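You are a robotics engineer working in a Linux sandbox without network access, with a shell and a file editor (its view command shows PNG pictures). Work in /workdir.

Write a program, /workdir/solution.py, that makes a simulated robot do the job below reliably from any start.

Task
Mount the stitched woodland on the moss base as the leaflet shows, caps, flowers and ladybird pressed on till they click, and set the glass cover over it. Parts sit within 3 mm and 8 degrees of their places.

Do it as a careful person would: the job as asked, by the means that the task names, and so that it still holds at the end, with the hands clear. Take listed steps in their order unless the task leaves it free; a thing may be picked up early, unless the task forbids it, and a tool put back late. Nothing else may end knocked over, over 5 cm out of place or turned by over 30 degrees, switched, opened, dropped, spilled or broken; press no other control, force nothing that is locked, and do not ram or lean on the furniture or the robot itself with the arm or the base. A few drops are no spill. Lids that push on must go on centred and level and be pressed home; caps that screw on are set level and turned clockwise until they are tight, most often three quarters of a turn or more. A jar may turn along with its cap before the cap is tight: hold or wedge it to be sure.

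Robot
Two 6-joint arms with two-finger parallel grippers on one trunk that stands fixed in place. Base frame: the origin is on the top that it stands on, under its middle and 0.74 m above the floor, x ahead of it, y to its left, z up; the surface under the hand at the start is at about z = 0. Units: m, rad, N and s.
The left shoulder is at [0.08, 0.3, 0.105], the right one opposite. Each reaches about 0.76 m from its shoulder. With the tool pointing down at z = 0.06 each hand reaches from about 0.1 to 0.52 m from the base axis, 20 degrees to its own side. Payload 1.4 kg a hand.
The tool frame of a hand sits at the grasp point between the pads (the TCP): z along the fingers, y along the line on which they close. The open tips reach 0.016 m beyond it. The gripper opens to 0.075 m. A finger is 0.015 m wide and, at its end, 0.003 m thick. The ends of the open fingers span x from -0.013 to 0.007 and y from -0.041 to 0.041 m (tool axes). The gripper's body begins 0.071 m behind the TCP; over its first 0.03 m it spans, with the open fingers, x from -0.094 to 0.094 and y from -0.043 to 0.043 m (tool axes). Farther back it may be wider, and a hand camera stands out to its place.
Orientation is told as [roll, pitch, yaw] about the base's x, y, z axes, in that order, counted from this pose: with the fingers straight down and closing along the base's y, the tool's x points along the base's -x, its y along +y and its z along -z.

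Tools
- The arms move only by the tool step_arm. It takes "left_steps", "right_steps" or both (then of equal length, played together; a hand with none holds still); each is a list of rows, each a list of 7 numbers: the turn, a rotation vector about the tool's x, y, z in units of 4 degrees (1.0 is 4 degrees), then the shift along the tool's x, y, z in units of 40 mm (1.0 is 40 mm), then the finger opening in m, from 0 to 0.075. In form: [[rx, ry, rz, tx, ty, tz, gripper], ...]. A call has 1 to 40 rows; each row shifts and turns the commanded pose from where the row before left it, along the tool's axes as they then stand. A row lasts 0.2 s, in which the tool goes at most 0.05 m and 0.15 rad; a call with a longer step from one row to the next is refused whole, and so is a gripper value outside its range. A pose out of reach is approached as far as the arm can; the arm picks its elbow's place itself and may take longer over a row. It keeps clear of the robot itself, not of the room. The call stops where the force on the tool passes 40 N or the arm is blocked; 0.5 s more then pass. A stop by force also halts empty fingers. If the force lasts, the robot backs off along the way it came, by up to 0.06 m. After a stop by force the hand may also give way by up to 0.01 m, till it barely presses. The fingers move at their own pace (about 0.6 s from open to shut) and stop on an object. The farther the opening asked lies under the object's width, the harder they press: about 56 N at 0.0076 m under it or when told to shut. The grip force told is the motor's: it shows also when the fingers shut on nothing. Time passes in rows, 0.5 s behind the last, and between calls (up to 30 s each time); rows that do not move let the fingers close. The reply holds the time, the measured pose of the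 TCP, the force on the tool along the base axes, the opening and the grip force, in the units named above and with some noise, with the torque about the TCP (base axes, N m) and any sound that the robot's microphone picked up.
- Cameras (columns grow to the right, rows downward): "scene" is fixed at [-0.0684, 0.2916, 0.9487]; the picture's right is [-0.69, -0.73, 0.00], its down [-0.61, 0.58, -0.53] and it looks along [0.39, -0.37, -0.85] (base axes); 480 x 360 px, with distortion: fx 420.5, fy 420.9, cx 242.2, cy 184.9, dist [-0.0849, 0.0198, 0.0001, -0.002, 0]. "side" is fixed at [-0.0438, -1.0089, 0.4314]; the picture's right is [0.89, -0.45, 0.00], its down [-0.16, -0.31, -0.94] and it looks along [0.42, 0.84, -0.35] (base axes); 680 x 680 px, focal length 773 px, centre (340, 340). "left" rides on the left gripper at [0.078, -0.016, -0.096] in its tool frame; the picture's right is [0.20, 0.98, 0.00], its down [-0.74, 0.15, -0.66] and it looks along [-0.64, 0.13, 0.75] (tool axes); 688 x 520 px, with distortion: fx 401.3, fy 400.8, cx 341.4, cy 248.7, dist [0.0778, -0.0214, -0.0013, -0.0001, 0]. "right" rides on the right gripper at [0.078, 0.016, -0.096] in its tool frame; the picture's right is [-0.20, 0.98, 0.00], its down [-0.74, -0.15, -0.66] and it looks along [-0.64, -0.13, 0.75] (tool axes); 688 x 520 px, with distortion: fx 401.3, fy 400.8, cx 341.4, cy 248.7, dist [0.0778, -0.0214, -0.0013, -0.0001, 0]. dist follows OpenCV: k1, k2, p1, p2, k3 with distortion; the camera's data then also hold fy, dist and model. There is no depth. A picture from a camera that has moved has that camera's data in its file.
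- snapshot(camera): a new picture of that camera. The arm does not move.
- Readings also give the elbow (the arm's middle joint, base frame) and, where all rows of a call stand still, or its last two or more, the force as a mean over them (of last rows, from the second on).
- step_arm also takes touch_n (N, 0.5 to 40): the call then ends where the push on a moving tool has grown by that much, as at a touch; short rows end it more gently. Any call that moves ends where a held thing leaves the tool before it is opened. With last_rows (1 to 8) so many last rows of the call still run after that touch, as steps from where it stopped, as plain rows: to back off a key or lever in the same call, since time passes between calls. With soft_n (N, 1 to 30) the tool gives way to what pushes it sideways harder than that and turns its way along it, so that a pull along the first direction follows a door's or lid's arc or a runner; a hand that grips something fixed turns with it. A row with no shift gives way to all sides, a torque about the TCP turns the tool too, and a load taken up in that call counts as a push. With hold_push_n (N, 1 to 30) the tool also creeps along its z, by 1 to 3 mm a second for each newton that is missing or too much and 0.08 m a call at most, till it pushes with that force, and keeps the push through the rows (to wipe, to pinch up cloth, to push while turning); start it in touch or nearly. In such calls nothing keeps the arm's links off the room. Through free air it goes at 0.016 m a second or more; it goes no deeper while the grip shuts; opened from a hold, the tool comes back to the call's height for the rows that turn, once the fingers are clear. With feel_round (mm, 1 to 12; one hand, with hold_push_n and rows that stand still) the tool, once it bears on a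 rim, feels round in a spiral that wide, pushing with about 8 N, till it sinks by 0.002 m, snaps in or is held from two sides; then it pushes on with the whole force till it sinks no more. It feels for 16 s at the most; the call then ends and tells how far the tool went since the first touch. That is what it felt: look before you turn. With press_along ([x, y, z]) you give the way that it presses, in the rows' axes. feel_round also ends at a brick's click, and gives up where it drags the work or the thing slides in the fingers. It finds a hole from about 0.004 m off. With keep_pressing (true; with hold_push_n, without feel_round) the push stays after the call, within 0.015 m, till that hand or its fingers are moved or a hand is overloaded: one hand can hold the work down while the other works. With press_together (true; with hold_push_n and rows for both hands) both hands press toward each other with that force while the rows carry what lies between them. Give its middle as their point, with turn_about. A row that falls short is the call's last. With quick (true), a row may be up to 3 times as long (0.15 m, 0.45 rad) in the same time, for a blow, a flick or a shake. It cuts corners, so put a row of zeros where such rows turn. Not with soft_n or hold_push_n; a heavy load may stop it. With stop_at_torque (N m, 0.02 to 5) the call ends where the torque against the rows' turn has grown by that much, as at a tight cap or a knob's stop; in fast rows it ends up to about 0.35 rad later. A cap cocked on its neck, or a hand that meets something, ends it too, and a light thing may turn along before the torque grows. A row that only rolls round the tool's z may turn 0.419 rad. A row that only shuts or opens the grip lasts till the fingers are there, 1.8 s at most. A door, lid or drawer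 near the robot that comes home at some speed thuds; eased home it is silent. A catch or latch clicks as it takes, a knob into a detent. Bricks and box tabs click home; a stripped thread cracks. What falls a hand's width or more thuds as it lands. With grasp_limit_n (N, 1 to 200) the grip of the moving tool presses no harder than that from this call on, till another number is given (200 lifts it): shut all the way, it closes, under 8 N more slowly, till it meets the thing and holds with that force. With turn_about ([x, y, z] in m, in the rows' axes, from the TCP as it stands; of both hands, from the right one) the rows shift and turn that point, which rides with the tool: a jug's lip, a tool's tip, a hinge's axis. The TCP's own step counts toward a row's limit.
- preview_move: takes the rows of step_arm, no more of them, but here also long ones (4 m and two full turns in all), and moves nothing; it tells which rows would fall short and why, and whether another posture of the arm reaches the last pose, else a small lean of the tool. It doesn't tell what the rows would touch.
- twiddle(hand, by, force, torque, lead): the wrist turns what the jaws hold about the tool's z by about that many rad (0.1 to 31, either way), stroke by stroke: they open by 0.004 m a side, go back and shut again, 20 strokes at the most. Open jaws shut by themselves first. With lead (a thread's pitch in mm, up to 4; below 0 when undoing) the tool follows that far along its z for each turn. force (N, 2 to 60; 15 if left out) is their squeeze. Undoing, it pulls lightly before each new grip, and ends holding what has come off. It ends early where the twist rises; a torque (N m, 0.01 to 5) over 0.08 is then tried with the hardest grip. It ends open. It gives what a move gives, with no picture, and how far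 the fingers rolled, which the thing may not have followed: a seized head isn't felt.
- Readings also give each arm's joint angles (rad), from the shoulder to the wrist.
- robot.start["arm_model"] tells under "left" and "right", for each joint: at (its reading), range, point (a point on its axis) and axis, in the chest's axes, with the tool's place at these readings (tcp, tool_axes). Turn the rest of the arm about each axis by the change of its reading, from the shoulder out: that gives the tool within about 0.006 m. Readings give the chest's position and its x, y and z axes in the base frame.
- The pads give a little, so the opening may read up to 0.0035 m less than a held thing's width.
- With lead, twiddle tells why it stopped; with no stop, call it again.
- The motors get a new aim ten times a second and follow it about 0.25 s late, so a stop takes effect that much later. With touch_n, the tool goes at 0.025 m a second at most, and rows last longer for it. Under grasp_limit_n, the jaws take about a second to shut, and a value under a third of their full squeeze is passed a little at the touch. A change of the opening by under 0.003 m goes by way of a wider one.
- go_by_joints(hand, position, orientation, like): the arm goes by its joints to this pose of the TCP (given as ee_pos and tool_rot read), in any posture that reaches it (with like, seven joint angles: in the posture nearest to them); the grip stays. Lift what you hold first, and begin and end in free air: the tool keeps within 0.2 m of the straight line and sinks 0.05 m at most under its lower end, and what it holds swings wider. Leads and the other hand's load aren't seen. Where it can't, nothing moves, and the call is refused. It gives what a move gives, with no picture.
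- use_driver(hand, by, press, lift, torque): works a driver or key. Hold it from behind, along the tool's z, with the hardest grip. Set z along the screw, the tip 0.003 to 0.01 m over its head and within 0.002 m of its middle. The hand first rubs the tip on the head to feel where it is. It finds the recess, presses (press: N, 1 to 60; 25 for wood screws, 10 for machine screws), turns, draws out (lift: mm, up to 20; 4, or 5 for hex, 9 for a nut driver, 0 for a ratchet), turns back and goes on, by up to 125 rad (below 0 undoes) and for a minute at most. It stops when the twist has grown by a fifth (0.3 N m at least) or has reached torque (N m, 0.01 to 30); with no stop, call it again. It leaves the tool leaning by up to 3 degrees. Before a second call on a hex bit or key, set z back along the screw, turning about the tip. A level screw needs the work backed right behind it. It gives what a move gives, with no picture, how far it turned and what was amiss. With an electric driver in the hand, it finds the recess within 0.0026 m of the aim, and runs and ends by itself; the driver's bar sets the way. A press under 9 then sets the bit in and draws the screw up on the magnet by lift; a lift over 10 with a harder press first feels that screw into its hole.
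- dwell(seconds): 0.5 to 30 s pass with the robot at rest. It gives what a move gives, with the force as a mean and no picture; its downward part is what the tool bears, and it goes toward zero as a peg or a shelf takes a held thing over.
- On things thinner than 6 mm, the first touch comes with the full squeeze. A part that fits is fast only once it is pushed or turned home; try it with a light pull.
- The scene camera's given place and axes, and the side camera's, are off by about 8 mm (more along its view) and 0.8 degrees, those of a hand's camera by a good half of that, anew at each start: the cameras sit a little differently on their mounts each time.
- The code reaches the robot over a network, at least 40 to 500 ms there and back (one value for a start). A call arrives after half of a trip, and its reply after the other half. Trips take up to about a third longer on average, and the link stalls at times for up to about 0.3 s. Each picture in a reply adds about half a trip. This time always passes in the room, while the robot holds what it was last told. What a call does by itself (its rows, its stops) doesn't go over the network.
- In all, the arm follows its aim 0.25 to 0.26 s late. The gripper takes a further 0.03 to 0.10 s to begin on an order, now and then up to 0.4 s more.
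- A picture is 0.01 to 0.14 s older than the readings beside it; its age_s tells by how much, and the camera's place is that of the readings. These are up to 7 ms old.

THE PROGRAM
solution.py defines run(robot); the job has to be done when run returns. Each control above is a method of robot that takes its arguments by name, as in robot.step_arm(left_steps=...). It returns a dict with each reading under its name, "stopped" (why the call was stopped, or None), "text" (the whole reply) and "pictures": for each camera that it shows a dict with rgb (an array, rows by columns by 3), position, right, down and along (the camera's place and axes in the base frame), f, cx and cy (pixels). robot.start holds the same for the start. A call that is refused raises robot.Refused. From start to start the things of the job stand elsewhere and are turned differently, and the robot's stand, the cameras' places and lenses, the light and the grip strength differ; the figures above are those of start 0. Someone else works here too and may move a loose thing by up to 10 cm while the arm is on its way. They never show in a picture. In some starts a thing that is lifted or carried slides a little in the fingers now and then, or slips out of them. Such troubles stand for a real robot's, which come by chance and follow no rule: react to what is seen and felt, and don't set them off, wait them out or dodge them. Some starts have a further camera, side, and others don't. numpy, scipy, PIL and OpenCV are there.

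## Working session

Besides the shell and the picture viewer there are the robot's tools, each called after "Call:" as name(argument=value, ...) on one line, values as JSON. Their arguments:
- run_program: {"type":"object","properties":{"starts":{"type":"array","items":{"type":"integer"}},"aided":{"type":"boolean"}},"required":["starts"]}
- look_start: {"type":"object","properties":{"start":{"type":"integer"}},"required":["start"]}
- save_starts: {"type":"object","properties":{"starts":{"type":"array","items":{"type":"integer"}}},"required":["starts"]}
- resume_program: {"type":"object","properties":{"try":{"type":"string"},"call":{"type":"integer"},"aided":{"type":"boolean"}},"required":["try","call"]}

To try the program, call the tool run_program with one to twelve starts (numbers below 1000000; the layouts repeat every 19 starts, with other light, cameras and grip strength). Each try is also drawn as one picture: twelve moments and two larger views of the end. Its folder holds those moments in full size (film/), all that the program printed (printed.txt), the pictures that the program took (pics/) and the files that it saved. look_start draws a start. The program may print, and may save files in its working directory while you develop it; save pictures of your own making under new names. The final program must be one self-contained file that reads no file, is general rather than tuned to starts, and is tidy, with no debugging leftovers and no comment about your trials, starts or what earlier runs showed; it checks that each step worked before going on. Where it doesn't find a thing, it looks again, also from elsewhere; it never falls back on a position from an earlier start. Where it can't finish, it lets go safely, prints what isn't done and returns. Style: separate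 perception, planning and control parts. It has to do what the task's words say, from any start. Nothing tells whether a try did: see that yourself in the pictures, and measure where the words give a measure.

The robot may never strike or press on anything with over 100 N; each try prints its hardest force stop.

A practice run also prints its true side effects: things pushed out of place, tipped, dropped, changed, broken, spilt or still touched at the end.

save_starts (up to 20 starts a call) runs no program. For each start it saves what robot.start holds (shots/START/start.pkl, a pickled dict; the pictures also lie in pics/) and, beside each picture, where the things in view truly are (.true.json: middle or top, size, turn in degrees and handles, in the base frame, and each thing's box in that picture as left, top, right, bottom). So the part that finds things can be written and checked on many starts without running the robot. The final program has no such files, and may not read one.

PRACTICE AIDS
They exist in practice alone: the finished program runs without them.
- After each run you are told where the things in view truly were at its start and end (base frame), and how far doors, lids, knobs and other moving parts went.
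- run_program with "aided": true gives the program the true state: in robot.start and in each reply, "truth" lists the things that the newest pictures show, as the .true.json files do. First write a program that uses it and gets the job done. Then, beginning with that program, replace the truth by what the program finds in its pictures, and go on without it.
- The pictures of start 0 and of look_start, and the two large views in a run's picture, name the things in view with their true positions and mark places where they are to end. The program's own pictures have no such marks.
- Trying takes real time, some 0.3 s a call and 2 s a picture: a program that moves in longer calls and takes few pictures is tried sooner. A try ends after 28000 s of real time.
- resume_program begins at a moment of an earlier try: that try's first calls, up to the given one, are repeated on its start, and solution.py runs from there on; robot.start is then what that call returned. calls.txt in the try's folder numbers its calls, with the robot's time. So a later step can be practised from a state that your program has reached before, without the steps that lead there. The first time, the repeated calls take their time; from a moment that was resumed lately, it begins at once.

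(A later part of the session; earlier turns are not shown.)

```bash
cd /workdir && cat src/50_parts.py src/52_surroundings.py
```

```text
# =============================================================================================
# Perception: the poses of the parts
# =============================================================================================

# How well a pose is known beforehand: shifts (mm) and turns (degrees) about x, y and z.
STANDING = np.array([30, 30, 3, 0.7, 0.7, 60])
LYING = np.array([30, 30, 3, 8, 8, 60])
NEARLY_KNOWN = np.array([4, 4, 0.6, 0.4, 0.4, 3])
OFFERED = np.array([3, 3, 3, 0.5, 0.5, 0.5])
IN_HAND = np.array([2.5, 1, 0.1, 1, 2.5, 1])         # along the tool's axes
HANGING = np.array([8, 8, 4, 2, 2, 0.1])
IN_SEAT = np.array([0.3, 0.3, 3, 1.5, 1.5, 1.5])
ON_PLINTH = np.array([4, 4, 2, 0.1, 0.1, 0.1])
RING_HEIGHT, RING_THICKNESS = 2 * MM, 5.5 * MM


def ring_outline(view, pose):
    """The two edges of the cover's brass ring, in the form of outline()."""
    spokes = turn_z(np.arange(60) * np.pi / 30)[:, :3, 0]
    ring = spokes * COVER_RADIUS + Z * RING_HEIGHT
    across = unit(np.cross(np.cross(Z, spokes), ring - apply(inverse(pose), view.eye)))
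    points = np.vstack([ring + side * across * RING_THICKNESS / 2 for side in (1, -1)])
    pixels = view.project(apply(pose, points))
    return (points, pixels, unit(pixels - np.roll(pixels, len(ring), 0)),
            np.full(len(points), MATERIAL["brass"]))


def outline(view, shape, pose):
    """Points on the visible edges of a shape's pieces, their pixels, normals and materials."""
    if shape.kind == "cover":
        return ring_outline(view, pose)
    eye_height = apply(inverse(pose), view.eye)[2]
    pieces = []
    for material, corners in shape.pieces:
        pixels = view.project(apply(pose, corners))
        if not view.contains(pixels, -400).all():
            continue
        hull = cv2.convexHull(pixels.astype(np.float32), returnPoints=False)[:, 0]
        sides = pixels[np.roll(hull, -1)] - pixels[hull]
        normals = unit(sides[:, ::-1] * [1, -1])
        run = np.r_[0, np.cumsum(norm(sides, axis=1))]
        places = np.interp(np.arange(1, run[-1], 2 + run[-1] / 80), run, np.arange(len(run)))
        side, along = places.astype(int), places[:, None] % 1
        points = corners[hull[side]] * (1 - along) + corners[np.roll(hull, -1)[side]] * along
        depth = max(corners[:, 2].min() - eye_height, eye_height - corners[:, 2].max())
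        pieces.append((material, depth, points, normals[side],
                       normals, np.sum(normals * pixels[hull], 1)))
    edges = [(np.zeros((0, 3)), np.zeros((0, 2)), np.zeros((0, 2)), np.zeros(0, int))]
    for material, depth, points, normals, own, _ in pieces:
        pixels = view.project(apply(pose, points))
        shown = np.ones(len(points), bool)
        for other, other_depth, _, _, walls, offsets in pieces:
            if walls is not own and (other == material or other_depth < depth):
                shown &= ((pixels + normals) @ walls.T - offsets).max(1) > 0.5
                shown &= (pixels @ walls.T - offsets).max(1) > (0 if other == material else 1.5)
        edges.append((points[shown], pixels[shown], normals[shown], np.full(shown.sum(), material)))
    return [np.concatenate(column) for column in zip(*edges)]


def find_edges(view, shape, pose, reach):
    """How far out the picture has its edge at each point of the outline; NaN for no edge.

    Points at which something else may hide the shape are left out.
    """
    points, pixels, normals, materials = outline(view, shape, pose)
    steps = np.linspace(-reach, reach, 17)
    share = view.share(materials[:, None], pixels[:, None] + normals[:, None] * steps[:, None])
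    inner, outer = share[:, :-1], share[:, 1:]
    places = steps[:-1] + (inner - 0.5) / np.maximum(inner - outer, 1e-3) * reach / 8
    places = np.where((inner >= 0.5) & (outer < 0.5), places, np.inf)
    misses = np.take_along_axis(places, abs(places).argmin(1)[:, None], 1)[:, 0]
    found = np.isfinite(misses)
    beyond = view.material_at(pixels + normals * np.where(found, misses + 2.5, -1)[:, None])
    free = (beyond < ROBOT) | LOOK_ALIKES[materials].any(0)[beyond]
    return points[free], normals[free], np.where(found, misses, np.nan)[free]


def fit_pose(shape, views, guess, doubt, frame=None, reaches=(8, 4, 2, 2)):
    """The pose near the guess at which the shape's outline lies on the edges in the views.

    doubt is the spread of the guess along and about the axes of the frame, and reaches are how
    far (mm) edges are sought in each round.  Each view may be a little off as a whole, and its
    edges a little wide.
    """
    frame = shift(apply(guess, shape.middle)) if frame is None else frame
    pose, axes, pivot = guess, frame[:3, :3], apply(inverse(guess), frame[:3, 3])
    for reach in reaches:
        middle = apply(pose, pivot)
        so_far = np.r_[(middle - frame[:3, 3]) @ axes / MM,
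                       turn_vector(pose @ inverse(guess)) @ axes / DEG, np.zeros(3 * len(views))]
        stiffness = np.r_[doubt, np.ravel([(view.doubt, view.doubt, 0.25) for view in views])] ** -2.0
        slopes, misses, scales = [], [], []
        for k, view in enumerate(views):
            pixels = max(reach * MM * view.focal[0] / norm(middle - view.eye), 3)
            points, normals, miss = find_edges(view, shape, pose, pixels)
            found = ~np.isnan(miss)
            points, normals = apply(pose, points[found]), normals[found]
            moved = view.project(points[:, None] + np.eye(4, 3) * MM)
            gradient = np.einsum("nij,nj->ni", moved[:, :3] - moved[:, 3:], normals)
            slope = np.zeros((len(points), len(stiffness)))
            slope[:, :3] = gradient @ axes
            slope[:, 3:6] = np.cross(points - middle, gradient) @ axes * DEG / MM
            slope[:, 6 + 3 * k:9 + 3 * k] = np.c_[normals, np.ones(len(points))]
            slopes.append(slope)
            misses.append(miss[found])
            scales.append(np.full(len(points), pixels / 7))
        slope, miss, scale = map(np.concatenate, (slopes, misses, scales))
        move = np.zeros(len(stiffness))
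        for leniency in (3, 1.5, 1, 1):
            weighted = slope.T / (1 + ((miss - slope @ move) / (leniency * scale)) ** 2)
            move = np.linalg.solve(weighted @ slope + np.diag(stiffness),
                                   weighted @ miss - stiffness * so_far)
        pose = shift(axes @ move[:3] * MM) @ about(middle, turn(axes @ move[3:6] * DEG)) @ pose
    return pose


def agreement(shape, views, pose):
    """The share of the shape's outline that lies on edges in the views, from 0 to 1."""
    misses = []
    for view in views:
        reach = max(shape.roughness * view.focal[0] / norm(pose[:3, 3] - view.eye), 4)
        misses += list(find_edges(view, shape, pose, reach)[2] / reach)
    return np.nansum(1 - np.square(misses)) / (len(misses) + 5)


def is_absent(shape, views, pose):
    """Whether the views show mostly background where the shape should be.

    A fern is easily taken for the moss behind it.
    """
    points = apply(pose, shape.balls[:, :3])
    seen = np.array([view.material_at(view.project(points)) for view in views])
    background = seen < (BASE if shape.kind == "fern" else ROBOT)
    return np.mean(background) > 0.5 * np.mean(seen != ROBOT) + 0.1


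def fit_held(hand, views):
    """The pose of a hand's load, which may have slid or swung round, and its agreement.

    The outline of a squat part hardly shows how it is turned, so that is taken on trust.
    """
    shape, tool, fits = hand.load.shape, hand.tool, []
    squat = shape.height < 0.044
    swings = DEG * np.array([0] if squat else [0, -12, 12, -25, 25, -45, 45, -70, 70])
    for slide, swing in itertools.product([0] if squat else [0, 8 * MM], swings):
        guess = shift(-Z * slide) @ tool @ about(PADS, turn_y(swing)) @ hand.hold
        doubt = IN_HAND * np.repeat([1, 0.15 if squat else 1], 3) + bool(slide or swing)
        pose = fit_pose(shape, views, guess, doubt, tool @ shift(PADS), (6, 3, 1.5, 1.5))
        score = agreement(shape, views, pose)
        fits.append((pose, score - 0.12 * bool(slide or swing) - 0.05 * abs(swing)))
        if fits[-1][1] > 0.5:
            break
    return max(fits, key=lambda fit: fit[1])


def clearest_views(views, shape, pose, count):
    """The views that show a place best, from directions that differ."""
    probes = apply(pose, shape.balls[:, :3])
    if shape.kind == "cover":
        probes = apply(pose, shape.corners[:24])
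    lines = np.array([view.eye for view in views]) - probes.mean(0)
    worth = np.array([np.mean(view.material_at(view.project(probes)) != ROBOT) ** 2
                      for view in views]) / norm(lines, axis=1)
    chosen = []
    while len(chosen) < count and worth.max() > 0.05:
        best = worth.argmax()
        chosen.append(views[best])
        worth *= np.minimum(0.4 + angle_between(lines, lines[best]), 1)
        worth[best] = 0
    return chosen


def guess_poses(scene, shape, rest, views):
    """Rough poses of a shape, resting in the given way, that put it on patches of its materials."""
    material = [m for m, _ in shape.pieces if MATERIALS[m] not in ("wood", "brass")][-1]
    corners = np.vstack([corners for m, corners in shape.pieces if m == material])
    upright = abs(rest[2, 2]) > 0.99
    turned = turn_z(np.arange(1 if upright and shape.is_round else 24) * np.pi / 12) @ rest
    centres, guesses = apply(turned, corners.mean(0)), []
    for level in (0, HOLDER_HEIGHT, BASE_HEIGHT):
        for sunk in {0, PEG_LENGTH * (upright and level > 0 and shape.has_peg)}:
            spots = np.vstack([view.on_level(view.blobs[material], level - sunk + centres[0, 2])
                               for view in views])
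            spots = spots[np.unique(np.rint(spots / (4 * MM)), axis=0, return_index=True)[1]]
            grounded = abs(scene.ground_distance(spots * [1, 1, 0] + Z * level)) < 0.012
            spots = spots[grounded & is_within_reach(spots)]
            guesses.append((shift(spots[:, None] - centres) @ turned).reshape(-1, 4, 4))
    guesses = np.concatenate(guesses)
    probes = [(m, c.mean(0) + 0.33 * np.ptp(c, axis=0) * way)
              for m, c in shape.pieces for way in (X, -X, Z, -Z)]
    materials, points = (np.array(column) for column in zip(*probes))
    points = apply(guesses, points)
    own = np.isin(np.arange(len(MATERIALS)), materials)
    hits, looks = np.zeros(len(guesses)), np.full(len(guesses), len(probes) / 2)
    for view in views:
        near = view.contains(view.project(points[:, 0]), -60)
        seen = view.material_at(view.project(points[near]))
        hits[near] += own[seen].sum(1) + (seen == materials).sum(1)
        looks[near] += (own[seen] | (seen < ROBOT)).sum(1)
    score, best = hits / looks, []
    while len(best) < 5 and len(score) and score.max() > 0.6:
        k = score.argmax()
        best.append(guesses[k])
        apart = norm(points - points[k], axis=-1)[:, 2::4].max(1)
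        score *= np.interp(apart, [7 * MM, 10 * MM, 0.02 + 0.3 * shape.height], [0, 0.7, 1])
    if shape.kind == "snail":
        best += [pose @ shift(-5 * MM * X) @ turn_z(np.pi) for pose in best[:2]]
    return best


def guess_cover(views):
    """The place on the table at which most brass lies on a circle of the cover's size."""
    pitch = 4 * MM
    votes = np.zeros((300, 600), np.float32)
    corner = np.array([-0.2, -1.2, 0])
    for view in views:
        pixels = 2 * np.argwhere(view.labels == MATERIAL["brass"])[:, ::-1] + 0.5
        cells = np.rint((view.on_level(pixels, RING_HEIGHT) - corner) / pitch)[:, :2]
        cells = cells[np.all((cells >= 0) & (cells < votes.shape), 1)].astype(int)
        votes[cells[:, 0], cells[:, 1]] += 1
    ring = np.exp(-((norm(square_grid(0.11, pitch), axis=-1) - COVER_RADIUS) / pitch) ** 2)
    score = cv2.filter2D(np.sqrt(votes), -1, ring, borderType=cv2.BORDER_CONSTANT)
    return shift(corner + pitch * np.r_[np.unravel_index(score.argmax(), score.shape), 0])


def candidate_poses(scene, part, views):
    """Poses in which the views may show the part at rest, each with a score of up to 1."""
    shape, guesses = part.shape, [scene.seat(part)] if scene.has_seat(part) else []
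    if shape.kind == "cover":
        guesses.append(guess_cover(views))
    else:
        guesses += [guess for rest in shape.rests
                    for guess in guess_poses(scene, shape, rest, views)]
    for guess in guesses:
        some = clearest_views(views, shape, guess, 6)
        if some:
            shown = scene.exposed(shape, guess)
            pose = fit_pose(shown, some, guess, STANDING if guess[2, 2] > 0.9 else LYING)
            borne = scene.is_engaged(replace(part, pose=pose))
            afloat = 0 if borne else scene.ground_distance(apply(pose, shown.corners)).min()
            unstable = (afloat / 0.025) ** 2 + (angle_between(pose[2, :3], guess[2, :3]) / 1.2) ** 2
            unlikely = (unstable + 0.1 * (pose[2, 2] < 0.98 and not shape.has_peg)
                        + 0.25 / len(some) ** 2 - 0.2 * (shape.kind == "cover"))
            yield agreement(shown, some, pose) - unlikely, pose


def find_parts(scene, parts, views, least_score):
    """Gives those of the parts a pose that the views show resting somewhere.

    Returns the places where the others may be.
    """
    candidates = [(score, pose, part) for part in parts
                  for score, pose in candidate_poses(scene, part, views)]
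    hints = {}
    for score, pose, part in sorted(candidates, key=lambda candidate: -candidate[0]):
        if part.pose is None and score > 0.2 and not scene.is_taken(part, pose):
            if score > least_score:
                part.pose = pose
            else:
                hints.setdefault(part, apply(pose, part.shape.middle))
    return list(hints.values())


def is_well_seen(part, views):
    """Whether the views that agree on the part are near enough and far enough apart to fix it."""
    lines = [view.eye - part.middle for view in clearest_views(views, part.shape, part.pose, 6)
             if agreement(part.shape, [view], part.pose) > 0.3]
    knowledge = sum(((np.eye(3) - np.outer(unit(line), unit(line))) / (line @ line) for line in lines),
                    np.zeros((3, 3)))
    return np.linalg.eigvalsh(knowledge)[0] > 2


# =============================================================================================
# Perception: the base, the holder and what else stands about
# =============================================================================================

FARTHEST = 0.72                      # the arms stay within this distance ahead


def is_within_reach(points):
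    return ((points[:, 0] > -0.1) & (points[:, 0] < FARTHEST)
            & (norm(abs(points) - 0.3 * Y, axis=1) < 0.8))


def material_votes(views, points, material):
    """For each point, in how many views it lies on the material, and in how many on other ground."""
    hits, misses = np.zeros((2,) + points.shape[:-1], np.float32)
    for view in views:
        seen = view.material_at(view.project(points))
        hits += seen == material
        misses += (seen < ROBOT) & (seen != material)
    return hits, misses


def guess_place(views, material, height, radius):
    """The rough middle of the large thing that is of the material; None if it does not show."""
    pitch = 8 * MM
    grid = square_grid(0.9, pitch)[:, 100:200] + Z * height
    hits, misses = material_votes(views, grid, material)
    disc = (norm(square_grid(radius, pitch), axis=-1) <= radius).astype(np.float32)
    score = cv2.filter2D((hits - misses) / (hits + misses + 0.5), -1, disc / disc.sum())
    return grid.reshape(-1, 3)[score.argmax()] if score.max() > 0.25 else None


def find_holder(views):
    """The pose of the board in which the tall parts stand; None if there is none."""
    near = guess_place(views, HOLDER, HOLDER_HEIGHT, 0.13)
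    if near is None:
        return None
    grid = square_grid(0.22, 2 * MM) + near
    inside = np.ones(grid.shape[:2], bool)
    for points in (grid, grid * [1, 1, 0]):
        hits, misses = material_votes(views, points, HOLDER)
        inside &= hits > 4 * misses
    inside = cv2.morphologyEx(inside.astype(np.uint8), cv2.MORPH_OPEN, np.ones((5, 5)))
    _, labels, stats, _ = cv2.connectedComponentsWithStats(inside)
    if len(stats) < 2:
        return None
    points = grid[labels == 1 + stats[1:, cv2.CC_STAT_AREA].argmax()][:, :2]
    middle, size, angle = cv2.minAreaRect((points / MM).astype(np.float32))
    return shift(np.r_[middle, 0] * MM) @ turn_z((angle + 90 * (size[0] > size[1])) * DEG)


def table_cells():
    indices = np.moveaxis(np.indices(CLUTTER_CELLS[:2] + (1,))[..., 0], 0, -1)
    return CLUTTER_CORNER + CLUTTER_PITCH * indices


def unknown_clutter():
    """Heights that things at the back of the table are not expected to pass."""
    return np.interp(table_cells()[..., 0], [0.46, 0.6, FARTHEST - 0.01, FARTHEST],
                     [0, 0.19, 0.27, 0.45])


def map_clutter(views):
    """Heights up to which each cell of the table may be taken by things that are not of the kit.

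    A point is free if the cameras have seen the table or the kit through it.
    """
    cells = table_cells()
    heights = np.zeros(CLUTTER_CELLS[:2])
    x, y = cells[..., 0], cells[..., 1]
    taken = (x > 0.04) & ((x > 0.135) | (abs(y) > 0.435))
    levels = np.r_[0.01:0.06:0.01, 0.06:0.31:0.02]
    for level, above in zip(levels, levels[1:]):
        points = cells[taken] + Z * level
        through, blocked = np.zeros((2, len(points)))
        for view in views:
            seen = view.material_at(view.project(points))
            downward = view.eye[2] - level > 0.25 * norm(points - view.eye, axis=1)
            through += (seen != OTHER) & (seen != ROBOT) & downward
            blocked += seen == OTHER
        taken[taken] = through < 1 + (blocked > 3)
        heights[taken] = above
    by_feet = np.hypot(x - 0.06, abs(y) - 0.3) - 0.05        # nothing tall stands right by an arm
    return np.where(x > FARTHEST, 0.45, np.min([heights, leaflet_slope(heights > 0), by_feet], 0))


def leaflet_slope(taken):
    """Limits to the heights of cells: what covers much of the table is a leaflet, and leans back."""
    large = cv2.morphologyEx(taken.astype(np.uint8), cv2.MORPH_OPEN, np.ones((13, 1))) > 0
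    large &= np.arange(len(taken))[:, None] * CLUTTER_PITCH + CLUTTER_CORNER[0] > 0.42
    limits = np.where(large, 0.01 + 1.5 * CLUTTER_PITCH * np.cumsum(large, 0), 1.0)
    return np.minimum(limits, cv2.erode(limits, np.ones((5, 9))) + 0.04)


MOSS_PITCH = 0.5 * MM


def moss_picture(view, pose, base, half, materials=(OTHER, TABLE, HOLDER, BASE)):
    """The pattern of the moss as seen from straight above, and where nothing hides it."""
    grid = square_grid(half, MOSS_PITCH)
    pixels = view.project(apply(base, grid), pose)
    grey = np.log(sample(view.rgb[..., 1], pixels).astype(np.float32) + 16)
    shown = np.isin(view.material_at(pixels), materials) & (norm(grid, axis=-1) < half)
    shown = cv2.erode(shown.astype(np.float32), np.ones((5, 5)))
    mean = cv2.blur(grey * shown, (15, 15)) / np.maximum(cv2.blur(shown, (15, 15)), 1e-3)
    return (grey - mean) * shown, shown


def learn_moss(calibration):
    """A picture of the empty moss in the base's frame, from the steepest views of it."""
    base, pictures = calibration.base, []
    for view, seen, pixels in sorted(calibration.sockets,
                                     key=lambda s: -unit(s[0].eye - base[:3, 3])[2])[:12]:
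        pose = resect(view, apply(base, SOCKETS[seen]), pixels, 1.0)
        pictures.append(moss_picture(view, pose, base, MOSS_RADIUS))
    grey, shown = (np.array(column, np.float32) for column in zip(*pictures))
    return grey.sum(0) / np.maximum(shown.sum(0), 1)


def match_moss(view, base, moss):
    """The camera's pose according to the moss's pattern, given the base's; None without a match."""
    pose, half = view.pose, 14
    for search in (10, 3):
        grey, shown = moss_picture(view, pose, base, MOSS_RADIUS)
        padded, points, moves = np.pad(moss, search), [], []
        for i, j in itertools.product(range(half + 2, len(moss) - half, 18), repeat=2):
            patch = np.s_[i - half:i + half + 1, j - half:j + half + 1]
            window = np.s_[i - half:i + half + 2 * search + 1, j - half:j + half + 2 * search + 1]
            if shown[patch].mean() > 0.6:
                score, move = best_match(padded[window], grey[patch])
                if score > 0.55:
                    points.append([j - len(moss) // 2, i - len(moss) // 2, 0])
                    moves.append([*move, 0])
        if len(points) < 8:
            return None
        pixels = view.project(apply(base, np.multiply(points, MOSS_PITCH)), pose)
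        points = apply(base, np.add(points, moves) * MOSS_PITCH)
        pose = resect(view, points, pixels, 2.0)
    agreeing = norm(view.project(points, pose) - pixels, axis=1) < 1
    return pose if agreeing.sum() >= 8 and agreeing.mean() > 0.6 else None


def refind_base(view, near, moss):
    """The likeliest rough pose, at any heading, of a base whose middle is near the point."""
    grey = cv2.pyrDown(moss_picture(view, view.pose, shift(near), MOSS_RADIUS + 0.025, BASE)[0])
    disc = norm(square_grid(MOSS_RADIUS, MOSS_PITCH), axis=-1) < MOSS_RADIUS - 5 * MM
    template, matches = cv2.pyrDown(moss * disc), []
    for angle in np.arange(0, 360, 1.5):
        rotation = cv2.getRotationMatrix2D((len(template) // 2,) * 2, -angle, 1)
        score, move = best_match(grey, cv2.warpAffine(template, rotation, template.shape))
        matches.append((score, shift(near + np.r_[move, 0] * 2 * MOSS_PITCH) @ turn_z(angle * DEG)))
    return max(matches, key=lambda match: match[0])[1]


def may_show_base(view, pose):
    """Whether the view shows hardly any bare table where the moss would be."""
    ring = apply(pose, turn_z(np.arange(36) * np.pi / 18)[:, :3, 0] * (MOSS_RADIUS - 0.01))
    seen = view.material_at(view.project(ring))
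    return np.sum(seen < BASE) < 2 + 0.2 * np.sum(seen == BASE)


def locate_base(view, guess, moss):
    """The pose of the base, which is within some 2 cm of the guess; None if it is not there."""
    guess = shift([*guess[:2, 3], BASE_HEIGHT]) @ turn_z(heading(guess))
    camera = match_moss(view, guess, moss)
    if camera is None:
        guess = refind_base(view, guess[:3, 3], moss)
        camera = match_moss(view, guess, moss)
    return None if camera is None else view.pose @ inverse(camera) @ guess
```

```bash
cd /workdir && sed -n 1,90p src/30_kit.py; cat src/60_paths.py
```

```text
# =============================================================================================
# Models: the kit
# =============================================================================================

# The base's frame lies on the moss, x to the right and y to the back as seen from its name plate.
BASE_HEIGHT, PLINTH_HEIGHT, HOLDER_HEIGHT = 0.034, 0.018, 0.018
BASE_RADIUS, MOSS_RADIUS, COVER_RADIUS = 0.106, 0.089, 0.090
SOCKETS = MM * np.array([[-47.9, 7.8, 0], [-53.4, -41.9, 0], [2.5, 32.1, 0], [-20.8, -20.7, 0],
                         [19.9, -19.3, 0], [61.4, -2.1, 0], [44.0, -52.9, 0], [-42.8, 51.5, 0],
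                         [46.6, 44.5, 0], [-8.0, -59.3, 0]])
FIRST_SLOT = 7
HOLDER_SIZE = np.array([0.226, 0.270])
PEG_LENGTH = 12 * MM

MATERIALS = ("other", "table", "holder", "base", "robot", "knob", "brass", "wood", "stalk", "stem",
             "collar", "dark frond", "light frond", "nut", "husk", "shell", "snail", "red", "brown",
             "yellow", "ladybird", "calyx", "white", "blue")
MATERIAL = {name: index for index, name in enumerate(MATERIALS)}
OTHER, TABLE, HOLDER, BASE, ROBOT = range(5)


def lathe(material, *profile):
    """A convex, round piece from (radius, z) pairs in mm."""
    angles = np.arange(24) * np.pi / 12
    return MATERIAL[material], MM * np.array([[r * np.cos(a), r * np.sin(a), z]
                                              for r, z in profile for a in angles])


def slab(material, *corners):
    """A convex piece from (x, y, z) corners in mm, mirrored in y."""
    return MATERIAL[material], MM * np.array([[x, s * y, z] for x, y, z in corners for s in (1, -1)])


def block(material, *corners):
    """A convex piece from (x, y, z) corners in mm, mirrored in x and y."""
    return slab(material, *[(s * x, y, z) for x, y, z in corners for s in (1, -1)])


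def dome(material, radius, wall, height):
    return lathe(material, (radius, 0), *[(radius * np.cos(a), wall + (height - wall) * np.sin(a))
                                          for a in np.linspace(0, np.pi / 2, 7)])


@dataclass(eq=False)
class Shape:
    """A stack of convex pieces (material, corners); its frame is at its foot, with z up."""
    kind: str
    pieces: list

    @cached_property
    def corners(self):
        return np.vstack([corners for _, corners in self.pieces])

    @cached_property
    def height(self):
        return self.corners[:, 2].max()

    @property
    def middle(self):
        return Z * self.height / 2

    @property
    def has_peg(self):
        return self.pieces[0][0] == MATERIAL["wood"]

    @property
    def is_round(self):
        return self.kind not in ("fern", "snail")

    @property
    def snaps_on(self):
        return self.kind in ("cap", "flower", "ladybird")

    @property
    def entry(self):
        """How far above its seat the shape begins to engage."""
        return PEG_LENGTH if self.has_peg else MM * {"ladybird": 4, "cover": 16}.get(self.kind, 7)

    @property
    def lift(self):
        """The step up from its seat to where the shape is clear."""
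        return Z * (0.145 if self.kind == "cover" else 0.026 if self.has_peg else 0.018)

    @property
    def roughness(self):
        """How far the true outline strays from the modelled one."""
        return MM * {"fern": 3, "knob": 3, "flower": 2, "snail": 2}.get(self.kind, 1.3)

    @property
    def weight(self):
# =============================================================================================
# Planning: free space, paths and points of view
# =============================================================================================

JOINT_MARGIN = 0.05
TRAVEL_GAP = 0.02
JOINT_LEVERS = np.array([0.45, 0.45, 0.35, 0.26, 0.2, 0.14])


class Trouble(Exception):
    """A step could not be planned, or did not turn out as planned."""


class NoWay(Trouble):
    """There is no free path."""


class Lost(Trouble):
    """A part is not where it was believed to be."""

    def __init__(self, message, part):
        super().__init__(message)
        self.part = part


class Slipped(Trouble):
    """A part does not lie in the hand as it was believed to."""


class BaseMoved(Trouble):
    """The base is not where it was believed to be."""


class Space:
    """The room that one hand, in the given state, has among everything else."""

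    def __init__(self, scene, hand, ignore=(), other=None, berth=0.0):
        self.scene, self.hand = scene, hand
        other = other or scene.other(hand)
        balls, links = other.balls(other.q) + [0, 0, 0, berth], sum(map(len, LINK_BALLS))
        self.groups = [balls[:-links], balls[-links:] + [0, 0, 0, 0.025]]
        self.groups += [placed(part.pose, part.shape.balls) for part in scene.resting()
                        if part not in ignore]
        self.bounds = []
        for group in self.groups:
            middle = (group[:, :3].min(0) + group[:, :3].max(0)) / 2
            self.bounds.append((middle, np.max(norm(group[:, :3] - middle, axis=1) + group[:, 3])))

    @classmethod
    def at_best(cls, scene, hand, ignore=()):
        """The room that the hand has once the other one has gone aside."""
        other = scene.other(hand)
        return cls(scene, hand, ignore, replace(other, q=mirrored(other.side, ASIDE), load=None))

    def gaps(self, balls, ground_slack=0.0):
        """For each ball, its gap to the nearest obstacle; exact up to a few centimetres."""
        flat = balls.reshape(-1, 4)
        raised = flat[:, :3] + Z * np.reshape(ground_slack, (-1, 1))
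        gaps = np.minimum(self.scene.ground_distance(raised),
                          self.scene.stranger_distance(flat[:, :3])) - flat[:, 3]
        centres, reach = flat[:, :3].copy(), flat[:, 3] + 1.5 * TRAVEL_GAP
        squares = np.sum(centres ** 2, 1)
        for group, (middle, radius) in zip(self.groups, self.bounds):
            near = np.flatnonzero(squares - centres @ (2 * middle) + middle @ middle
                                  < (radius + reach) ** 2)
            for some in np.array_split(near, 1 + len(near) // 4000):
                gaps[some] = np.minimum(gaps[some], ball_gaps(flat[some], group))
        return gaps.reshape(balls.shape[:-1])

    def margins(self, postures):
        """For each row of joint angles, the arm's least gap to anything and its least height.

        For a heavy load, to lean counts as to come close to something.
        """
        result = np.full((len(postures), 2), -1.0)
        valid = np.flatnonzero(joint_room(postures) > 0)
        for some in np.array_split(valid, 1 + len(valid) // 300):
            if len(some):
                balls = self.hand.balls(postures[some])
                gaps = np.minimum(self.gaps(balls).min(-1), self.hand.own_gap(postures[some], balls))
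                if self.hand.bears_weight:
                    hanging = self.hand.kinematics.tool(postures[some]) @ self.hand.hold
                    gaps = np.minimum(gaps, 0.045 - 0.1 * angle_between(hanging[:, :3, 2], Z))
                result[some] = np.c_[gaps, (balls[..., 2] - balls[..., 3]).min(-1)]
        return result

    def clearance(self, postures):
        return self.margins(postures)[:, 0]

    def postures(self, tools):
        """Joint angles for the tool poses, NaN where they come too near the joints' ends."""
        q = self.hand.kinematics.motors(tools)
        return np.where((joint_room(q) > JOINT_MARGIN)[..., None], q, np.nan)

    def levelled(self, postures):
        """The postures, changed so that the load hangs upright."""
        return self.postures(np.array([
            about(tool[:3, 3], turn_onto((tool @ self.hand.hold)[:3, 2], Z)) @ tool
            for tool in self.hand.kinematics.tool(postures)]))


def plan_path(space, goal, rng):
    """Corners of a path in joint space from where the hand is to the goal (a lazy roadmap).

    Away from its ends, the path keeps a gap to everything and runs above all loose parts.
    """
    ends = np.array([space.hand.q, goal])
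    ends[0] = np.clip(ends[0], JOINT_LOW + 0.002, JOINT_HIGH - 0.002)
    end_margins = space.margins(ends) - 2 * MM

    def passable(a, b, strictness):
        way = np.linspace(a, b, 3 + int(abs(b - a) @ JOINT_LEVERS / 0.02))
        from_ends = norm((way[:, None] - ends) * JOINT_LEVERS, axis=-1)[..., None]
        needed = np.minimum(np.array([TRAVEL_GAP, 0.11]) * (0.4 + 0.6 * strictness),
                            (end_margins + from_ends * [0.2, 0.25] * strictness).min(1))
        return all(np.all(space.margins(way[k::3]) >= needed[k::3]) for k in (1, 2, 0))

    if passable(*ends, 1.0):
        return [goal]
    for count, spread, strictness in ((40, 0.3, 1.0), (100, 0.5, 0.5), (200, 0.6, 0.1)):
        tools = space.hand.kinematics.tool(ends)
        backed = [shift(Z * up) @ tools @ shift(-Z * back)
                  for up, back in ((0.04, 0), (0.1, 0), (0, 0.03), (0, 0.06), (0, 0.1))]
        raised = [ends - [0, lift, bend, 0, 0, 0]
                  for lift, bend in ((0.15, 0), (0.35, 0), (0, 0.4), (0.3, 0.4))]
        between = ends[0] + (ends[1] - ends[0]) * np.clip(rng.uniform(-0.3, 1.3, (count, 1)), 0, 1)
        scattered = between + rng.normal([0, -0.7, -0.5, 0, 0, 0], 1, (count, 6)) * spread
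        if space.hand.bears_weight:
            scattered = space.levelled(np.vstack([between, scattered]))
        nodes = np.vstack([space.postures(np.concatenate(backed)), *raised, scattered])
        nodes = nodes[joint_room(nodes) > JOINT_MARGIN]
        free = space.clearance(nodes) > min(TRAVEL_GAP, end_margins[:, 0].min() + 5 * MM)
        nodes = np.vstack([ends, nodes[free]])
        lengths = norm((nodes[:, None] - nodes) * JOINT_LEVERS, axis=-1) + 0.05
        checked = set()
        for _ in range(2 * count):
            before = dijkstra(lengths, indices=0, return_predecessors=True)[1]
            if before[1] < 0:
                break
            route = [1]
            while route[0] != 0:
                route.insert(0, before[route[0]])
            for edge in zip(route, route[1:]):
                if edge not in checked and not passable(*nodes[list(edge)], strictness):
                    lengths[edge] = lengths[edge[::-1]] = np.inf
                    break
                checked.add(edge)
            else:
                return list(nodes[route[1:]])
    raise NoWay(f"no free way for the {space.hand.name} hand")


def hidden_share(eyes, targets, balls):
    """For each eye, the share of the target points that the balls hide from it."""
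    hidden = np.zeros((len(targets), len(eyes)), bool)
    for row, target in zip(hidden, targets):
        lines, offsets = eyes - target, balls[:, :3] - target
        along = np.clip(unit(lines) @ offsets.T, 0, norm(lines, axis=1)[:, None])
        squares = np.sum(offsets ** 2, 1) - 2 * along * (unit(lines) @ offsets.T) + along ** 2
        row[:] = np.any(squares < (balls[:, 3] + 1.5 * MM) ** 2, 1)
    return hidden.mean(0)


def next_place(scene, views, hints, tried, near):
    """Where to look next for a part: at a hint, or else where the table has been seen least."""
    def tries(points):
        return np.exp(-(cdist(points, np.reshape(tried, (-1, 3))) / 0.06) ** 2).sum(1)

    if hints and tries(np.array(hints)).min() < 1.5:
        return hints[tries(np.array(hints)).argmin()]
    cells = table_cells()[::2, ::2].reshape(-1, 3)
    cells = cells[is_within_reach(cells) & (scene.clutter_distance(cells + 0.05 * Z) > 0.01)]
    seen = sum(view.material_at(view.project(cells)) != ROBOT for view in views) + 2 * tries(cells)
    near, spread = (scene.base[:3, 3], 0.4) if near is None else (near, 0.12)
    return cells[np.argmin(seen + norm(cells - near, axis=1) / spread)]


def plan_looks(space, targets, liking, rng, distances, ignore=(), count=8000):
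    """Postures from which the camera sees the target points, best first.

    liking rates the vectors from the targets to the camera; higher is better.  The parts to
    ignore are those that are looked at.
    """
    hand, middle = space.hand, np.mean(targets, 0)
    around = (turn_z(rng.uniform(-np.pi, np.pi, count))
              @ turn_y(np.pi / 2 + np.arcsin(rng.uniform(0.05, 1, count)))
              @ shift(-Z * rng.uniform(*distances, (count, 1)))
              @ turn_z(rng.uniform(-np.pi, np.pi, count)))
    # The camera aims past the targets, which then show above the finger tips.
    cameras = shift(middle) @ around @ turn_x(-rng.uniform(0.15, 0.35, count))
    postures = space.postures(cameras @ inverse(hand.kinematics.mount))
    valid = ~np.isnan(postures[:, 0])
    eyes, postures = cameras[valid, :3, 3], postures[valid]
    score = liking(eyes - middle) - 0.3 * norm((postures - hand.q) * JOINT_LEVERS, axis=1)
    other = space.scene.other(hand)
    screens = Space(space.scene, hand, ignore, replace(other, load=None)).groups
    score -= 3 * hidden_share(eyes, targets, np.vstack(screens))
    for some in np.array_split(np.argsort(-score), 1 + len(score) // 40):
        yield from postures[some][space.clearance(postures[some]) > TRAVEL_GAP]
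```

```bash
cd /workdir && cat src/62_grips.py
```

```text
# =============================================================================================
# Planning: grips, and how a part gets from where it lies to its seat
# =============================================================================================

GRIP_PITCHES = DEG * np.r_[-160, -140, -125, -110:111:10, 125, 140, 160, 180]
HANDOVER_COST, SET_DOWN_COST = 4.0, 3.0
PUSH_LIFT = 0.04 * Z


@dataclass(eq=False)
class Grip:
    """A way of holding a shape."""
    pose: np.ndarray                 # the tool's pose in the shape's frame
    width: float
    retreat: np.ndarray              # the tool's step back to where the fingers are clear
    cost: float = 0.0                # how poorly it holds
    mounting_cost: float = 0.0       # how poorly it serves to put the part in its seat


@dataclass(eq=False)
class Reach:
    """How a hand takes or leaves a part in some grip at some place."""
    cost: float = np.inf
    tool: np.ndarray = None
    opening: float = FULL_OPENING
    shortfall: float = 0.0           # how much less deeply than the grip says the fingers go


def grip_places(shape):
    """Where the pads may close on a shape: x, z, turn about z, width (mm, degrees), two costs."""
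    top = shape.height / MM
    return {
        "acorn": [(0, 21.5, 0, 19.4, 0, 0), (0, 2, 0, 8, 0.3, np.inf)],
        "stalk": [(0, z, 0, 13.3, 0.01 * abs(z - 45), 0) for z in np.arange(top - 14, 30, -16)]
                 + [(0, 15, 0, 17, 0.5, 1), (0, 2, 0, 8, 0.5, np.inf)],
        "stem": [(0, z, 0, 9.8, 0, 0) for z in {28, top - 25}]
                + [(0, top - 14, 0, 13.2, 0.5, 0), (0, 2, 0, 8, 0.5, np.inf)],
        "fern": [(0, z, 0, 5.6, 0.004 * z, 0.01 * z) for z in (38, 50, top - 18)]
                + [(0, z, 90, 20, 0, 0) for z in (14.5, 17.5)]
                + [(0, 18, 0, 12, 0, 0), (0, 2, 0, 5, 0.3, np.inf), (0, 2, 90, 14, 0.8, np.inf),
                   (0, 37, 90, 29, 2, np.inf)],
        "snail": [(-2.5, 27, a, 13.4, 0, 0) for a in (0, 180)]
                 + [(0, 1.5, a, 14 if a % 180 else 5, 0.3, np.inf) for a in (0, 90, 180, 270)]
                 + [(-2.2, 28, a, 19, 1.0, 1.0) for a in (90, 270)],
        "cap": [(0, 7, 0, 2 * shape.corners[:, 0].max() / MM, 0, 0)],
        "flower": [(0, 11, 0, 28.6, 0, 0), (0, 2, 0, 22, 1.5, 1.0)],
        "ladybird": [(0, 7, 0, 18, 0, 0)],
        "cover": [(0, 168, 0, 27, 0, 0)],
    }[shape.kind]


def sight_cost(tool, best_slant):
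    """How poorly the camera of a tool, posed in a shape's frame, sees the shape's foot."""
    camera = tool @ CAMERA_MOUNT[1]
    slant = np.arctan2(np.cross(tool[:3, 1], -Z) @ camera[:3, 3], camera[2, 3])
    _, down, along = inverse(camera)[:3, 3]
    return min(((slant - best_slant) / (22 * DEG)) ** 2, 5) + 20 * (down < -0.5 * along)


@lru_cache(maxsize=None)
def grips_of(shape):
    """The grips in which the pads close on the intended place and nothing else is in the way."""
    grips = []
    slant = DEG * (28 if shape.height > 0.04 else 18)
    depth = MM * (9 if shape.has_peg else 11 if shape.snaps_on else 5)
    for (x, z, spin, width, *costs), pitch in itertools.product(grip_places(shape), GRIP_PITCHES):
        pose = (shift(MM * np.array([x, 0, z])) @ turn_z(spin * DEG) @ turn_y(pitch) @ TOOL_DOWN
                @ shift(-Z * depth))
        across, side, along = apply(inverse(pose), shape.skin).T
        between = (along < 0.0175) & (across < 0.0088) & (across > along - 0.0225)
        body = hand_balls(0, width * MM + 2 * MM)
        if np.all(abs(side[between]) < (width / 2 + 1) * MM) \
                and shape.gaps(placed(pose, body[body[:, 2] < -0.03])).min() > 0:
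            extent = along[abs(across) < 0.013].min() - MM
            grips.append(Grip(pose, width * MM, shift(-Z * min(0.026 - extent, 0.06)), costs[0],
                              costs[1] + (shape.kind != "cover") * sight_cost(pose, slant)))
    return grips


def mishap_costs(part, tools):
    """How closely the tool poses repeat those at which the part gave trouble."""
    return sum(2 * np.exp(-(norm(tools[:, :3, 3] - tool[:3, 3], axis=1) / 0.1) ** 2
                          - (norm(tools[:, :3, :3] - tool[:3, :3], axis=(1, 2)) / 0.5) ** 2)
               for pair in part.mishaps for tool in pair)


def grip_variants(shape, grips, is_loose):
    """For each grip, the tool poses in the shape's frame that lead to it; and how askew these are.

    A loose part turns to suit the fingers as they close.
    """
    spins = shape.spins(is_loose)
    leans = DEG * np.array([0, -10, 10, -20, 20] if is_loose and shape.has_peg else [0])
    tools = (spins[:, None] @ np.array([grip.pose for grip in grips])[:, None, None]
             @ about(PADS, turn_x(leans)))
    askew = 4 * abs(spins[:, 1, :1]) * (not shape.is_round) + 7 * abs(leans)
    return tools.reshape(len(grips), -1, 4, 4), askew.ravel()


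def cramp_costs(space, postures, width, ground_slack, leeway):
    """How cramped the hand, opened round that width, is on each row of postures."""
    balls = replace(space.hand, load=None, opening=width + 7 * MM).balls(postures)
    doubt = 0.04 * (norm(balls[..., :3] - balls[..., :1, :3], axis=-1) - width).clip(0)
    heights = balls[..., 2] - balls[..., 3]
    lowest = heights < heights.min(-1, keepdims=True) + 0.01
    gaps = (space.gaps(balls, ground_slack * lowest) - doubt).min((1, 2)) + leeway
    folded = np.maximum(1 - space.hand.own_gap(postures, balls).min(1) / 0.02, 0)
    costs = 4 * MM / np.maximum(gaps, MM) + 4 * folded ** 2
    return np.where((gaps > MM) & (folded < 1.7), costs, np.inf), gaps


def plan_reaches(scene, hand, part, pose, grips, ignore=()):
    """For each grip, the best way of taking or leaving the part at the pose."""
    shape, space = part.shape, Space.at_best(scene, hand, [part, *ignore])
    foot = scene.ground_distance(apply(pose, shape.corners)).min()
    tools, askew = grip_variants(shape, grips, pose is part.pose and abs(foot) < 8 * MM)
    foot = foot if abs(foot) < 8 * MM else 0
    leeway = 3 * MM * (hand.load is part)            # a hold is never quite the planned one
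    most_back = (5.6 if shape.has_peg else 3.6) * MM + leeway

    reaches = []
    for grip, some in zip(grips, pose @ tools):
        # Finger tips that would meet the ground take the part less deeply.
        heights = scene.ground_distance(apply(some, finger_corners(grip.width + 8 * MM)))
        backs = np.maximum(foot - heights.min(1), 0) / np.maximum(-some[:, 2, 2], 0.1)
        some = some @ shift(-Z * backs[:, None])
        costs = (grip.cost + askew + 0.8 * angle_between(some[:, :3, 2], -Z) ** 2
                 + 2 * (backs / most_back) ** 2 + mishap_costs(part, some))
        order = np.argsort(costs)
        order = order[(backs[order] < most_back) & (some[order, 2, 2] < 0.1)]
        best = Reach()
        for batch in np.split(order, range(24, len(order), 24)):
            if not len(batch) or costs[batch[0]] > best.cost:
                break
            stages = [some[batch] @ shift(share * grip.retreat[:3, 3]) for share in (0, 0.5, 1)]
            postures = space.postures(np.stack(stages + [shift(shape.lift) @ some[batch]], 1))
            room = joint_room(postures).min(1)
            batch, postures, room = batch[room > 0], postures[room > 0], room[room > 0]
            cramps, gaps = cramp_costs(space, postures, grip.width, 4 * MM - foot, leeway)
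            haul = 3 * hand.bears_weight * norm((postures[:, 0] - hand.q) * JOINT_LEVERS, axis=1)
            for k, total, gap in zip(batch, costs[batch] + cramps + haul + 0.08 / room, gaps):
                if total < best.cost:
                    best = Reach(total, some[k], grip.width + 6 * MM + min(gap, 0.012), backs[k])
        reaches.append(best)
    return reaches


def costs_of(reaches):
    return np.array([reach.cost for reach in reaches])


@lru_cache(maxsize=None)
def pairing_costs(shape, side, grip):
    """For one hand's grip, how awkward each grip and spin of the other hand is at the same time."""
    grips, spins = grips_of(shape), shape.spins()
    first = placed(grip.pose, hand_balls(side, grip.width + 6 * MM))
    costs = np.full((len(grips), len(spins)), np.inf)
    for k, second in enumerate(grips):
        tools = spins @ second.pose
        apart = tools[:, :3, 2] @ grip.pose[:3, 2] < 0.2
        if shape.is_round:
            apart[1::2] = False
        if apart.any():
            balls = np.vstack([hand_balls(-side, second.width)[:2 * len(FINGER_BALLS)],
                               hand_balls(-side, second.width + 0.016)])
            doubt = 0.2 * np.maximum(-balls[:, 2] - 0.01, 0)
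            gap = np.maximum((ball_gaps(placed(tools[apart], balls), first) - doubt).min(1), 1e-6)
            costs[k, apart] = np.where(gap > 3 * MM, second.cost + 0.01 / gap, np.inf)
    return costs


def plan_meeting(scene, giver, offset, rng):
    """A posture of the giver, in mid-air, at which the other tool can be at the offset from its own."""
    taker = replace(scene.other(giver), opening=FULL_OPENING)
    count = 6000
    tools = (shift(rng.uniform([0.2, -0.15, 0.14], [0.5, 0.15, 0.38], (count, 3)))
             @ turn_z(rng.uniform(-np.pi, np.pi, count)) @ turn_y(np.arccos(rng.uniform(-1, 1, count)))
             @ turn_z(rng.uniform(-np.pi, np.pi, count)))[:, None]
    spaces = Space.at_best(scene, giver), Space.at_best(scene, taker)
    stages = shift([0 * Z, -0.045 * Z])
    giving, taking = spaces[0].postures(tools @ stages), spaces[1].postures(tools @ offset @ stages)
    room = np.minimum(joint_room(giving), joint_room(taking)).min(1)
    for k in np.argsort(-room)[:60]:
        if room[k] > 0.1 and spaces[0].clearance(giving[k]).min() > TRAVEL_GAP \
                and spaces[1].clearance(taking[k]).min() > TRAVEL_GAP:
            return giving[k, 0]
    return None


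def rate_spots(scene, part, spots, hands):
    """For resting poses on the table, how unhandy they are for the hands, and their free room."""
    places, balls = apply(spots, part.shape.middle), placed(spots, part.shape.balls)
    room = np.min([Space.at_best(scene, hands[0], [part]).gaps(balls, 1.0),
                   scene.table_room(balls[..., :3].reshape(-1, 3)).reshape(len(spots), -1)
                   - balls[..., 3], stand_distance(balls[..., :3]) / 2 - balls[..., 3]], (0, 2))
    costs = np.max([abs(norm((places - swivel_point(hand.side))[:, :2], axis=1) - 0.3)
                    for hand in hands], 0)
    return costs - 5 * np.minimum(room, 0.035), room


def free_spots(scene, part, rest, hands, rng, shun=None):
    """Resting poses on the table, clear of other things and handy for the hands, best first."""
    count = 800
    spots = (shift(rng.uniform([0.12, -0.7, 0], [0.55, 0.7, 0], (count, 3)))
             @ turn_z(rng.uniform(-np.pi, np.pi, count)) @ rest)
    costs, room = rate_spots(scene, part, spots, hands)
    if shun is not None:
        costs -= 3 * np.minimum(norm(apply(spots, part.shape.middle) - shun, axis=1),
                                0.12 + part.shape.height)
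    order = np.argsort(costs)
    return spots[order[room[order] > 0.012]]


@dataclass
class Push:
    """How the tips of the fingers slide a part over the table."""
    hand: Hand
    opening: float
    start: np.ndarray                # the tool's poses
    end: np.ndarray
    spot: np.ndarray                 # where the part should come to lie


def pushing_attitudes(outward, is_open, count, rng):
    """Random attitudes of a tool that pushes along x, given the heading away from its arm.

    Open fingers steer a part between them; shut ones may lean any way, and so reach farther.
    """
    if is_open:
        return (turn_z(np.pi * rng.integers(2, size=count)) @ turn_y(rng.uniform(-0.8, 0.8, count))
                @ turn_x(rng.uniform(-0.1, 0.1, count)) @ TOOL_DOWN)
    return (turn_z(rng.normal(outward, 0.5)) @ turn_y(rng.uniform(-1.25, 0.5, count))
            @ turn_z(rng.uniform(-2, 2, count)) @ TOOL_DOWN)


def plan_pushes(scene, hand, part, is_open, rng):
    """Pushes that bring the part to a handier place, best first."""
    count = 3000
    frames = shift(part.middle * [1, 1, 0]) @ turn_z(rng.uniform(-np.pi, np.pi, count))
    steps = frames[:, :3, 0] * rng.uniform(0.02, 0.1, (count, 1))
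    ahead, aside, _ = np.moveaxis(apply(inverse(frames) @ part.pose, part.shape.skin[::7]), -1, 0)
    openings = np.clip(np.ptp(aside, axis=1) / 2 * is_open, 8 * MM, 0.03)
    rears = np.min(ahead * (abs(aside) < openings[:, None] / 2), 1, keepdims=True)
    openings *= is_open
    x, y, _ = -apply(inverse(frames), swivel_point(hand.side)).T
    touches = (frames @ shift(X * rears + 3 * MM * Z)
               @ pushing_attitudes(np.arctan2(y, x), is_open, count, rng) @ shift(-16 * MM * Z))
    starts = shift(-unit(steps) * rng.uniform(0.01, 0.04, (count, 1))) @ touches
    ends, spots = shift(steps) @ touches, shift(steps) @ part.pose
    before, during = Space.at_best(scene, hand), Space.at_best(scene, hand, [part])
    postures = before.postures(np.stack([shift(PUSH_LIFT) @ starts, starts, touches, ends], 1))
    valid = np.flatnonzero(joint_room(postures).min(1) > 0)
    costs, room = rate_spots(scene, part, np.array([part.pose, *spots[valid]]), [hand])
    for cost, k in sorted(zip(costs[1:], valid)):
        cramps = [cramp_costs(space, some[None], openings[k] - 7 * MM, 6 * MM, 0)[0]
                  for space, some in ((before, postures[k, :2]), (during, postures[k, 2:]))]
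        way = np.linspace(part.pose, spots[k], 6)
        if cost < costs[0] + 0.02 and np.max(cramps) < np.inf \
                and rate_spots(scene, part, way, [hand])[1].min() >= min(room[0], 5 * MM):
            yield Push(hand, openings[k], starts[k], ends[k], spots[k])


def plan_release(scene, hand, rng):
    """Where a hand that cannot bring its load to rest leaves it with the shortest way to fall."""
    count, shape, space = 2000, hand.load.shape, Space.at_best(scene, hand)
    opening = hand.opening + 0.012
    tools = (shift(rng.uniform([0.15, -0.6, 0], [0.5, 0.6, 0], (count, 3)))
             @ turn_z(rng.uniform(-np.pi, np.pi, count)) @ turn_y(rng.uniform(0, 1.2, count))
             @ turn_z(rng.uniform(-np.pi, np.pi, count)) @ TOOL_DOWN)
    corners = np.vstack([apply(hand.hold, shape.corners), finger_corners(opening)])
    tools = shift(-Z * apply(tools, corners)[..., 2:].min(1)) @ tools
    middles = apply(tools @ hand.hold, shape.middle)
    postures = space.postures(np.stack([tools, tools @ hand.grip.retreat,
                                        shift(shape.lift) @ tools], 1))
    for k in np.argsort(middles[:, 2] - np.minimum(scene.table_room(middles), shape.height)):
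        if not np.isnan(postures[k]).any():
            balls = hand.balls(postures[k])
            if min(space.gaps(balls, 0.03).min(), *hand.own_gap(postures[k], balls)) > TRAVEL_GAP:
                return Reach(0.0, tools[k], opening)
    raise NoWay(f"no place to put the {hand.load.name} down")


@dataclass
class Route:
    """The first stage of a part's way: who takes it how, and what is done with it then."""
    cost: float = np.inf
    hand: Hand = None
    grip: Grip = None
    pick: Reach = None
    spot: np.ndarray = None          # where it is set down, if so
    takers: list = None              # the grips in which the other hand may take it over, if so


class RoutePlanner:
    """Finds the cheapest way to bring a part from where it is, held or not, to its seat."""

    def __init__(self, scene, part, rng, ignore=()):
        self.scene, self.part, self.rng, self.ignore = scene, part, rng, ignore
        self.grips, self.best = grips_of(part.shape), Route()
        self.mounting = lru_cache(self.mounting)

    def costs(self, hand, pose, grips):
        return costs_of(plan_reaches(self.scene, hand, self.part, pose, grips, self.ignore))

    def mounting(self, hand, grip=None):
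        grips = [grip] if grip else self.grips
        return (self.costs(hand, self.scene.seat(self.part), grips)
                + [grip.mounting_cost for grip in grips])

    def offer(self, route, cost, **details):
        if route.cost + cost < self.best.cost:
            self.best = replace(route, cost=route.cost + cost, **details)

    def beginnings(self):
        """The ways in which a hand has, or can get, hold of the part, cheapest first."""
        part, routes = self.part, []
        for hand in self.scene.hands.values():
            if hand.load is part:
                return [Route(0.0, hand, replace(hand.grip, pose=inverse(hand.hold), cost=0.0))]
        for hand in self.scene.hands.values():
            picks = plan_reaches(self.scene, hand, part, part.pose, self.grips, self.ignore)
            routes += [Route(pick.cost + self.rng.uniform(0, 0.5 * part.failures), hand, grip, pick)
                       for grip, pick in zip(self.grips, picks) if pick.cost < np.inf]
        return sorted(routes, key=lambda route: route.cost)

    def plan(self):
        routes = self.beginnings()
        for route in routes:
            self.offer(route, self.mounting(route.hand)[self.grips.index(route.grip)] if route.pick
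                       else self.mounting(route.hand, route.grip)[0])
        distinct = {(route.hand, route.grip.width, apply(route.grip.pose, PADS)[2].round(3),
                     round(route.grip.pose[2, 0])): route for route in routes[::-1]}
        for route in sorted(distinct.values(), key=lambda route: route.cost)[:8]:
            self.try_set_down(route)
            self.try_handover(route)
        return self.best

    def try_set_down(self, route):
        """Offers to stand the part on the table, to be taken anew by either hand."""
        shape = self.part.shape
        detour = SET_DOWN_COST + 60 * shape.height * shape.has_peg
        if shape.has_peg and shape.height > 0.05:
            return
        for hand in self.scene.hands.values():
            if route.cost + detour < self.best.cost - 1 > self.mounting(hand).min() + detour:
                for spot in free_spots(self.scene, self.part, np.eye(4), [route.hand, hand],
                                       self.rng)[:3 if shape.is_round else 8]:
                    down = self.costs(route.hand, spot, [route.grip])[0]
                    if down < np.inf:
                        onward = self.costs(hand, spot, self.grips) + self.mounting(hand)
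                        self.offer(route, detour + down / 2 + onward.min(), spot=spot)

    def try_handover(self, route):
        """Offers to pass the part to the other hand, which mounts it or passes it back."""
        shape, hand, other = self.part.shape, route.hand, self.scene.other(route.hand)
        if shape.kind == "cover" or route.cost + HANDOVER_COST + 1 > self.best.cost:
            return
        taking = pairing_costs(shape, hand.side, route.grip)
        onward = self.mounting(other).copy()
        if (taking.min(1) + onward).min() > HANDOVER_COST + 2:
            for k in np.flatnonzero(taking.min(1) < np.inf):
                back = pairing_costs(shape, other.side, self.grips[k]).min(1) + self.mounting(hand)
                onward[k] = min(onward[k], HANDOVER_COST + back.min())
        totals = HANDOVER_COST + taking + onward[:, None]
        order = [np.unravel_index(k, totals.shape) for k in np.argsort(totals, None)[:12]]
        self.offer(route, totals.min(), takers=[
            replace(self.grips[k], pose=shape.spins()[spin] @ self.grips[k].pose)
            for k, spin in order if totals[k, spin] < np.inf])

    def plan_aside(self, shun):
        """The cheapest way to put the part, resting as it does, down well away from a point."""
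        part = self.part
        rest = min(part.shape.rests, key=lambda rest: abs(rest[2, 2] - part.pose[2, 2])
                   + 0.1 * abs(rest[2, 1] - part.pose[2, 1]))
        for route in self.beginnings()[:4]:
            for spot in free_spots(self.scene, part, rest, [route.hand], self.rng, shun)[:4]:
                self.offer(route, self.costs(route.hand, spot, [route.grip])[0], spot=spot)
        return self.best

    def plan_push(self):
        """The push after which the part is easiest to pick up; None if it cannot be pushed."""
        for is_open in (True, False):
            pushes = [push for hand in self.scene.hands.values() for push in itertools.islice(
                plan_pushes(self.scene, hand, self.part, is_open, self.rng), 0, 18, 3)]
            if pushes:
                return min(pushes,
                           key=lambda push: self.costs(push.hand, push.spot, self.grips).min())
        return None
```

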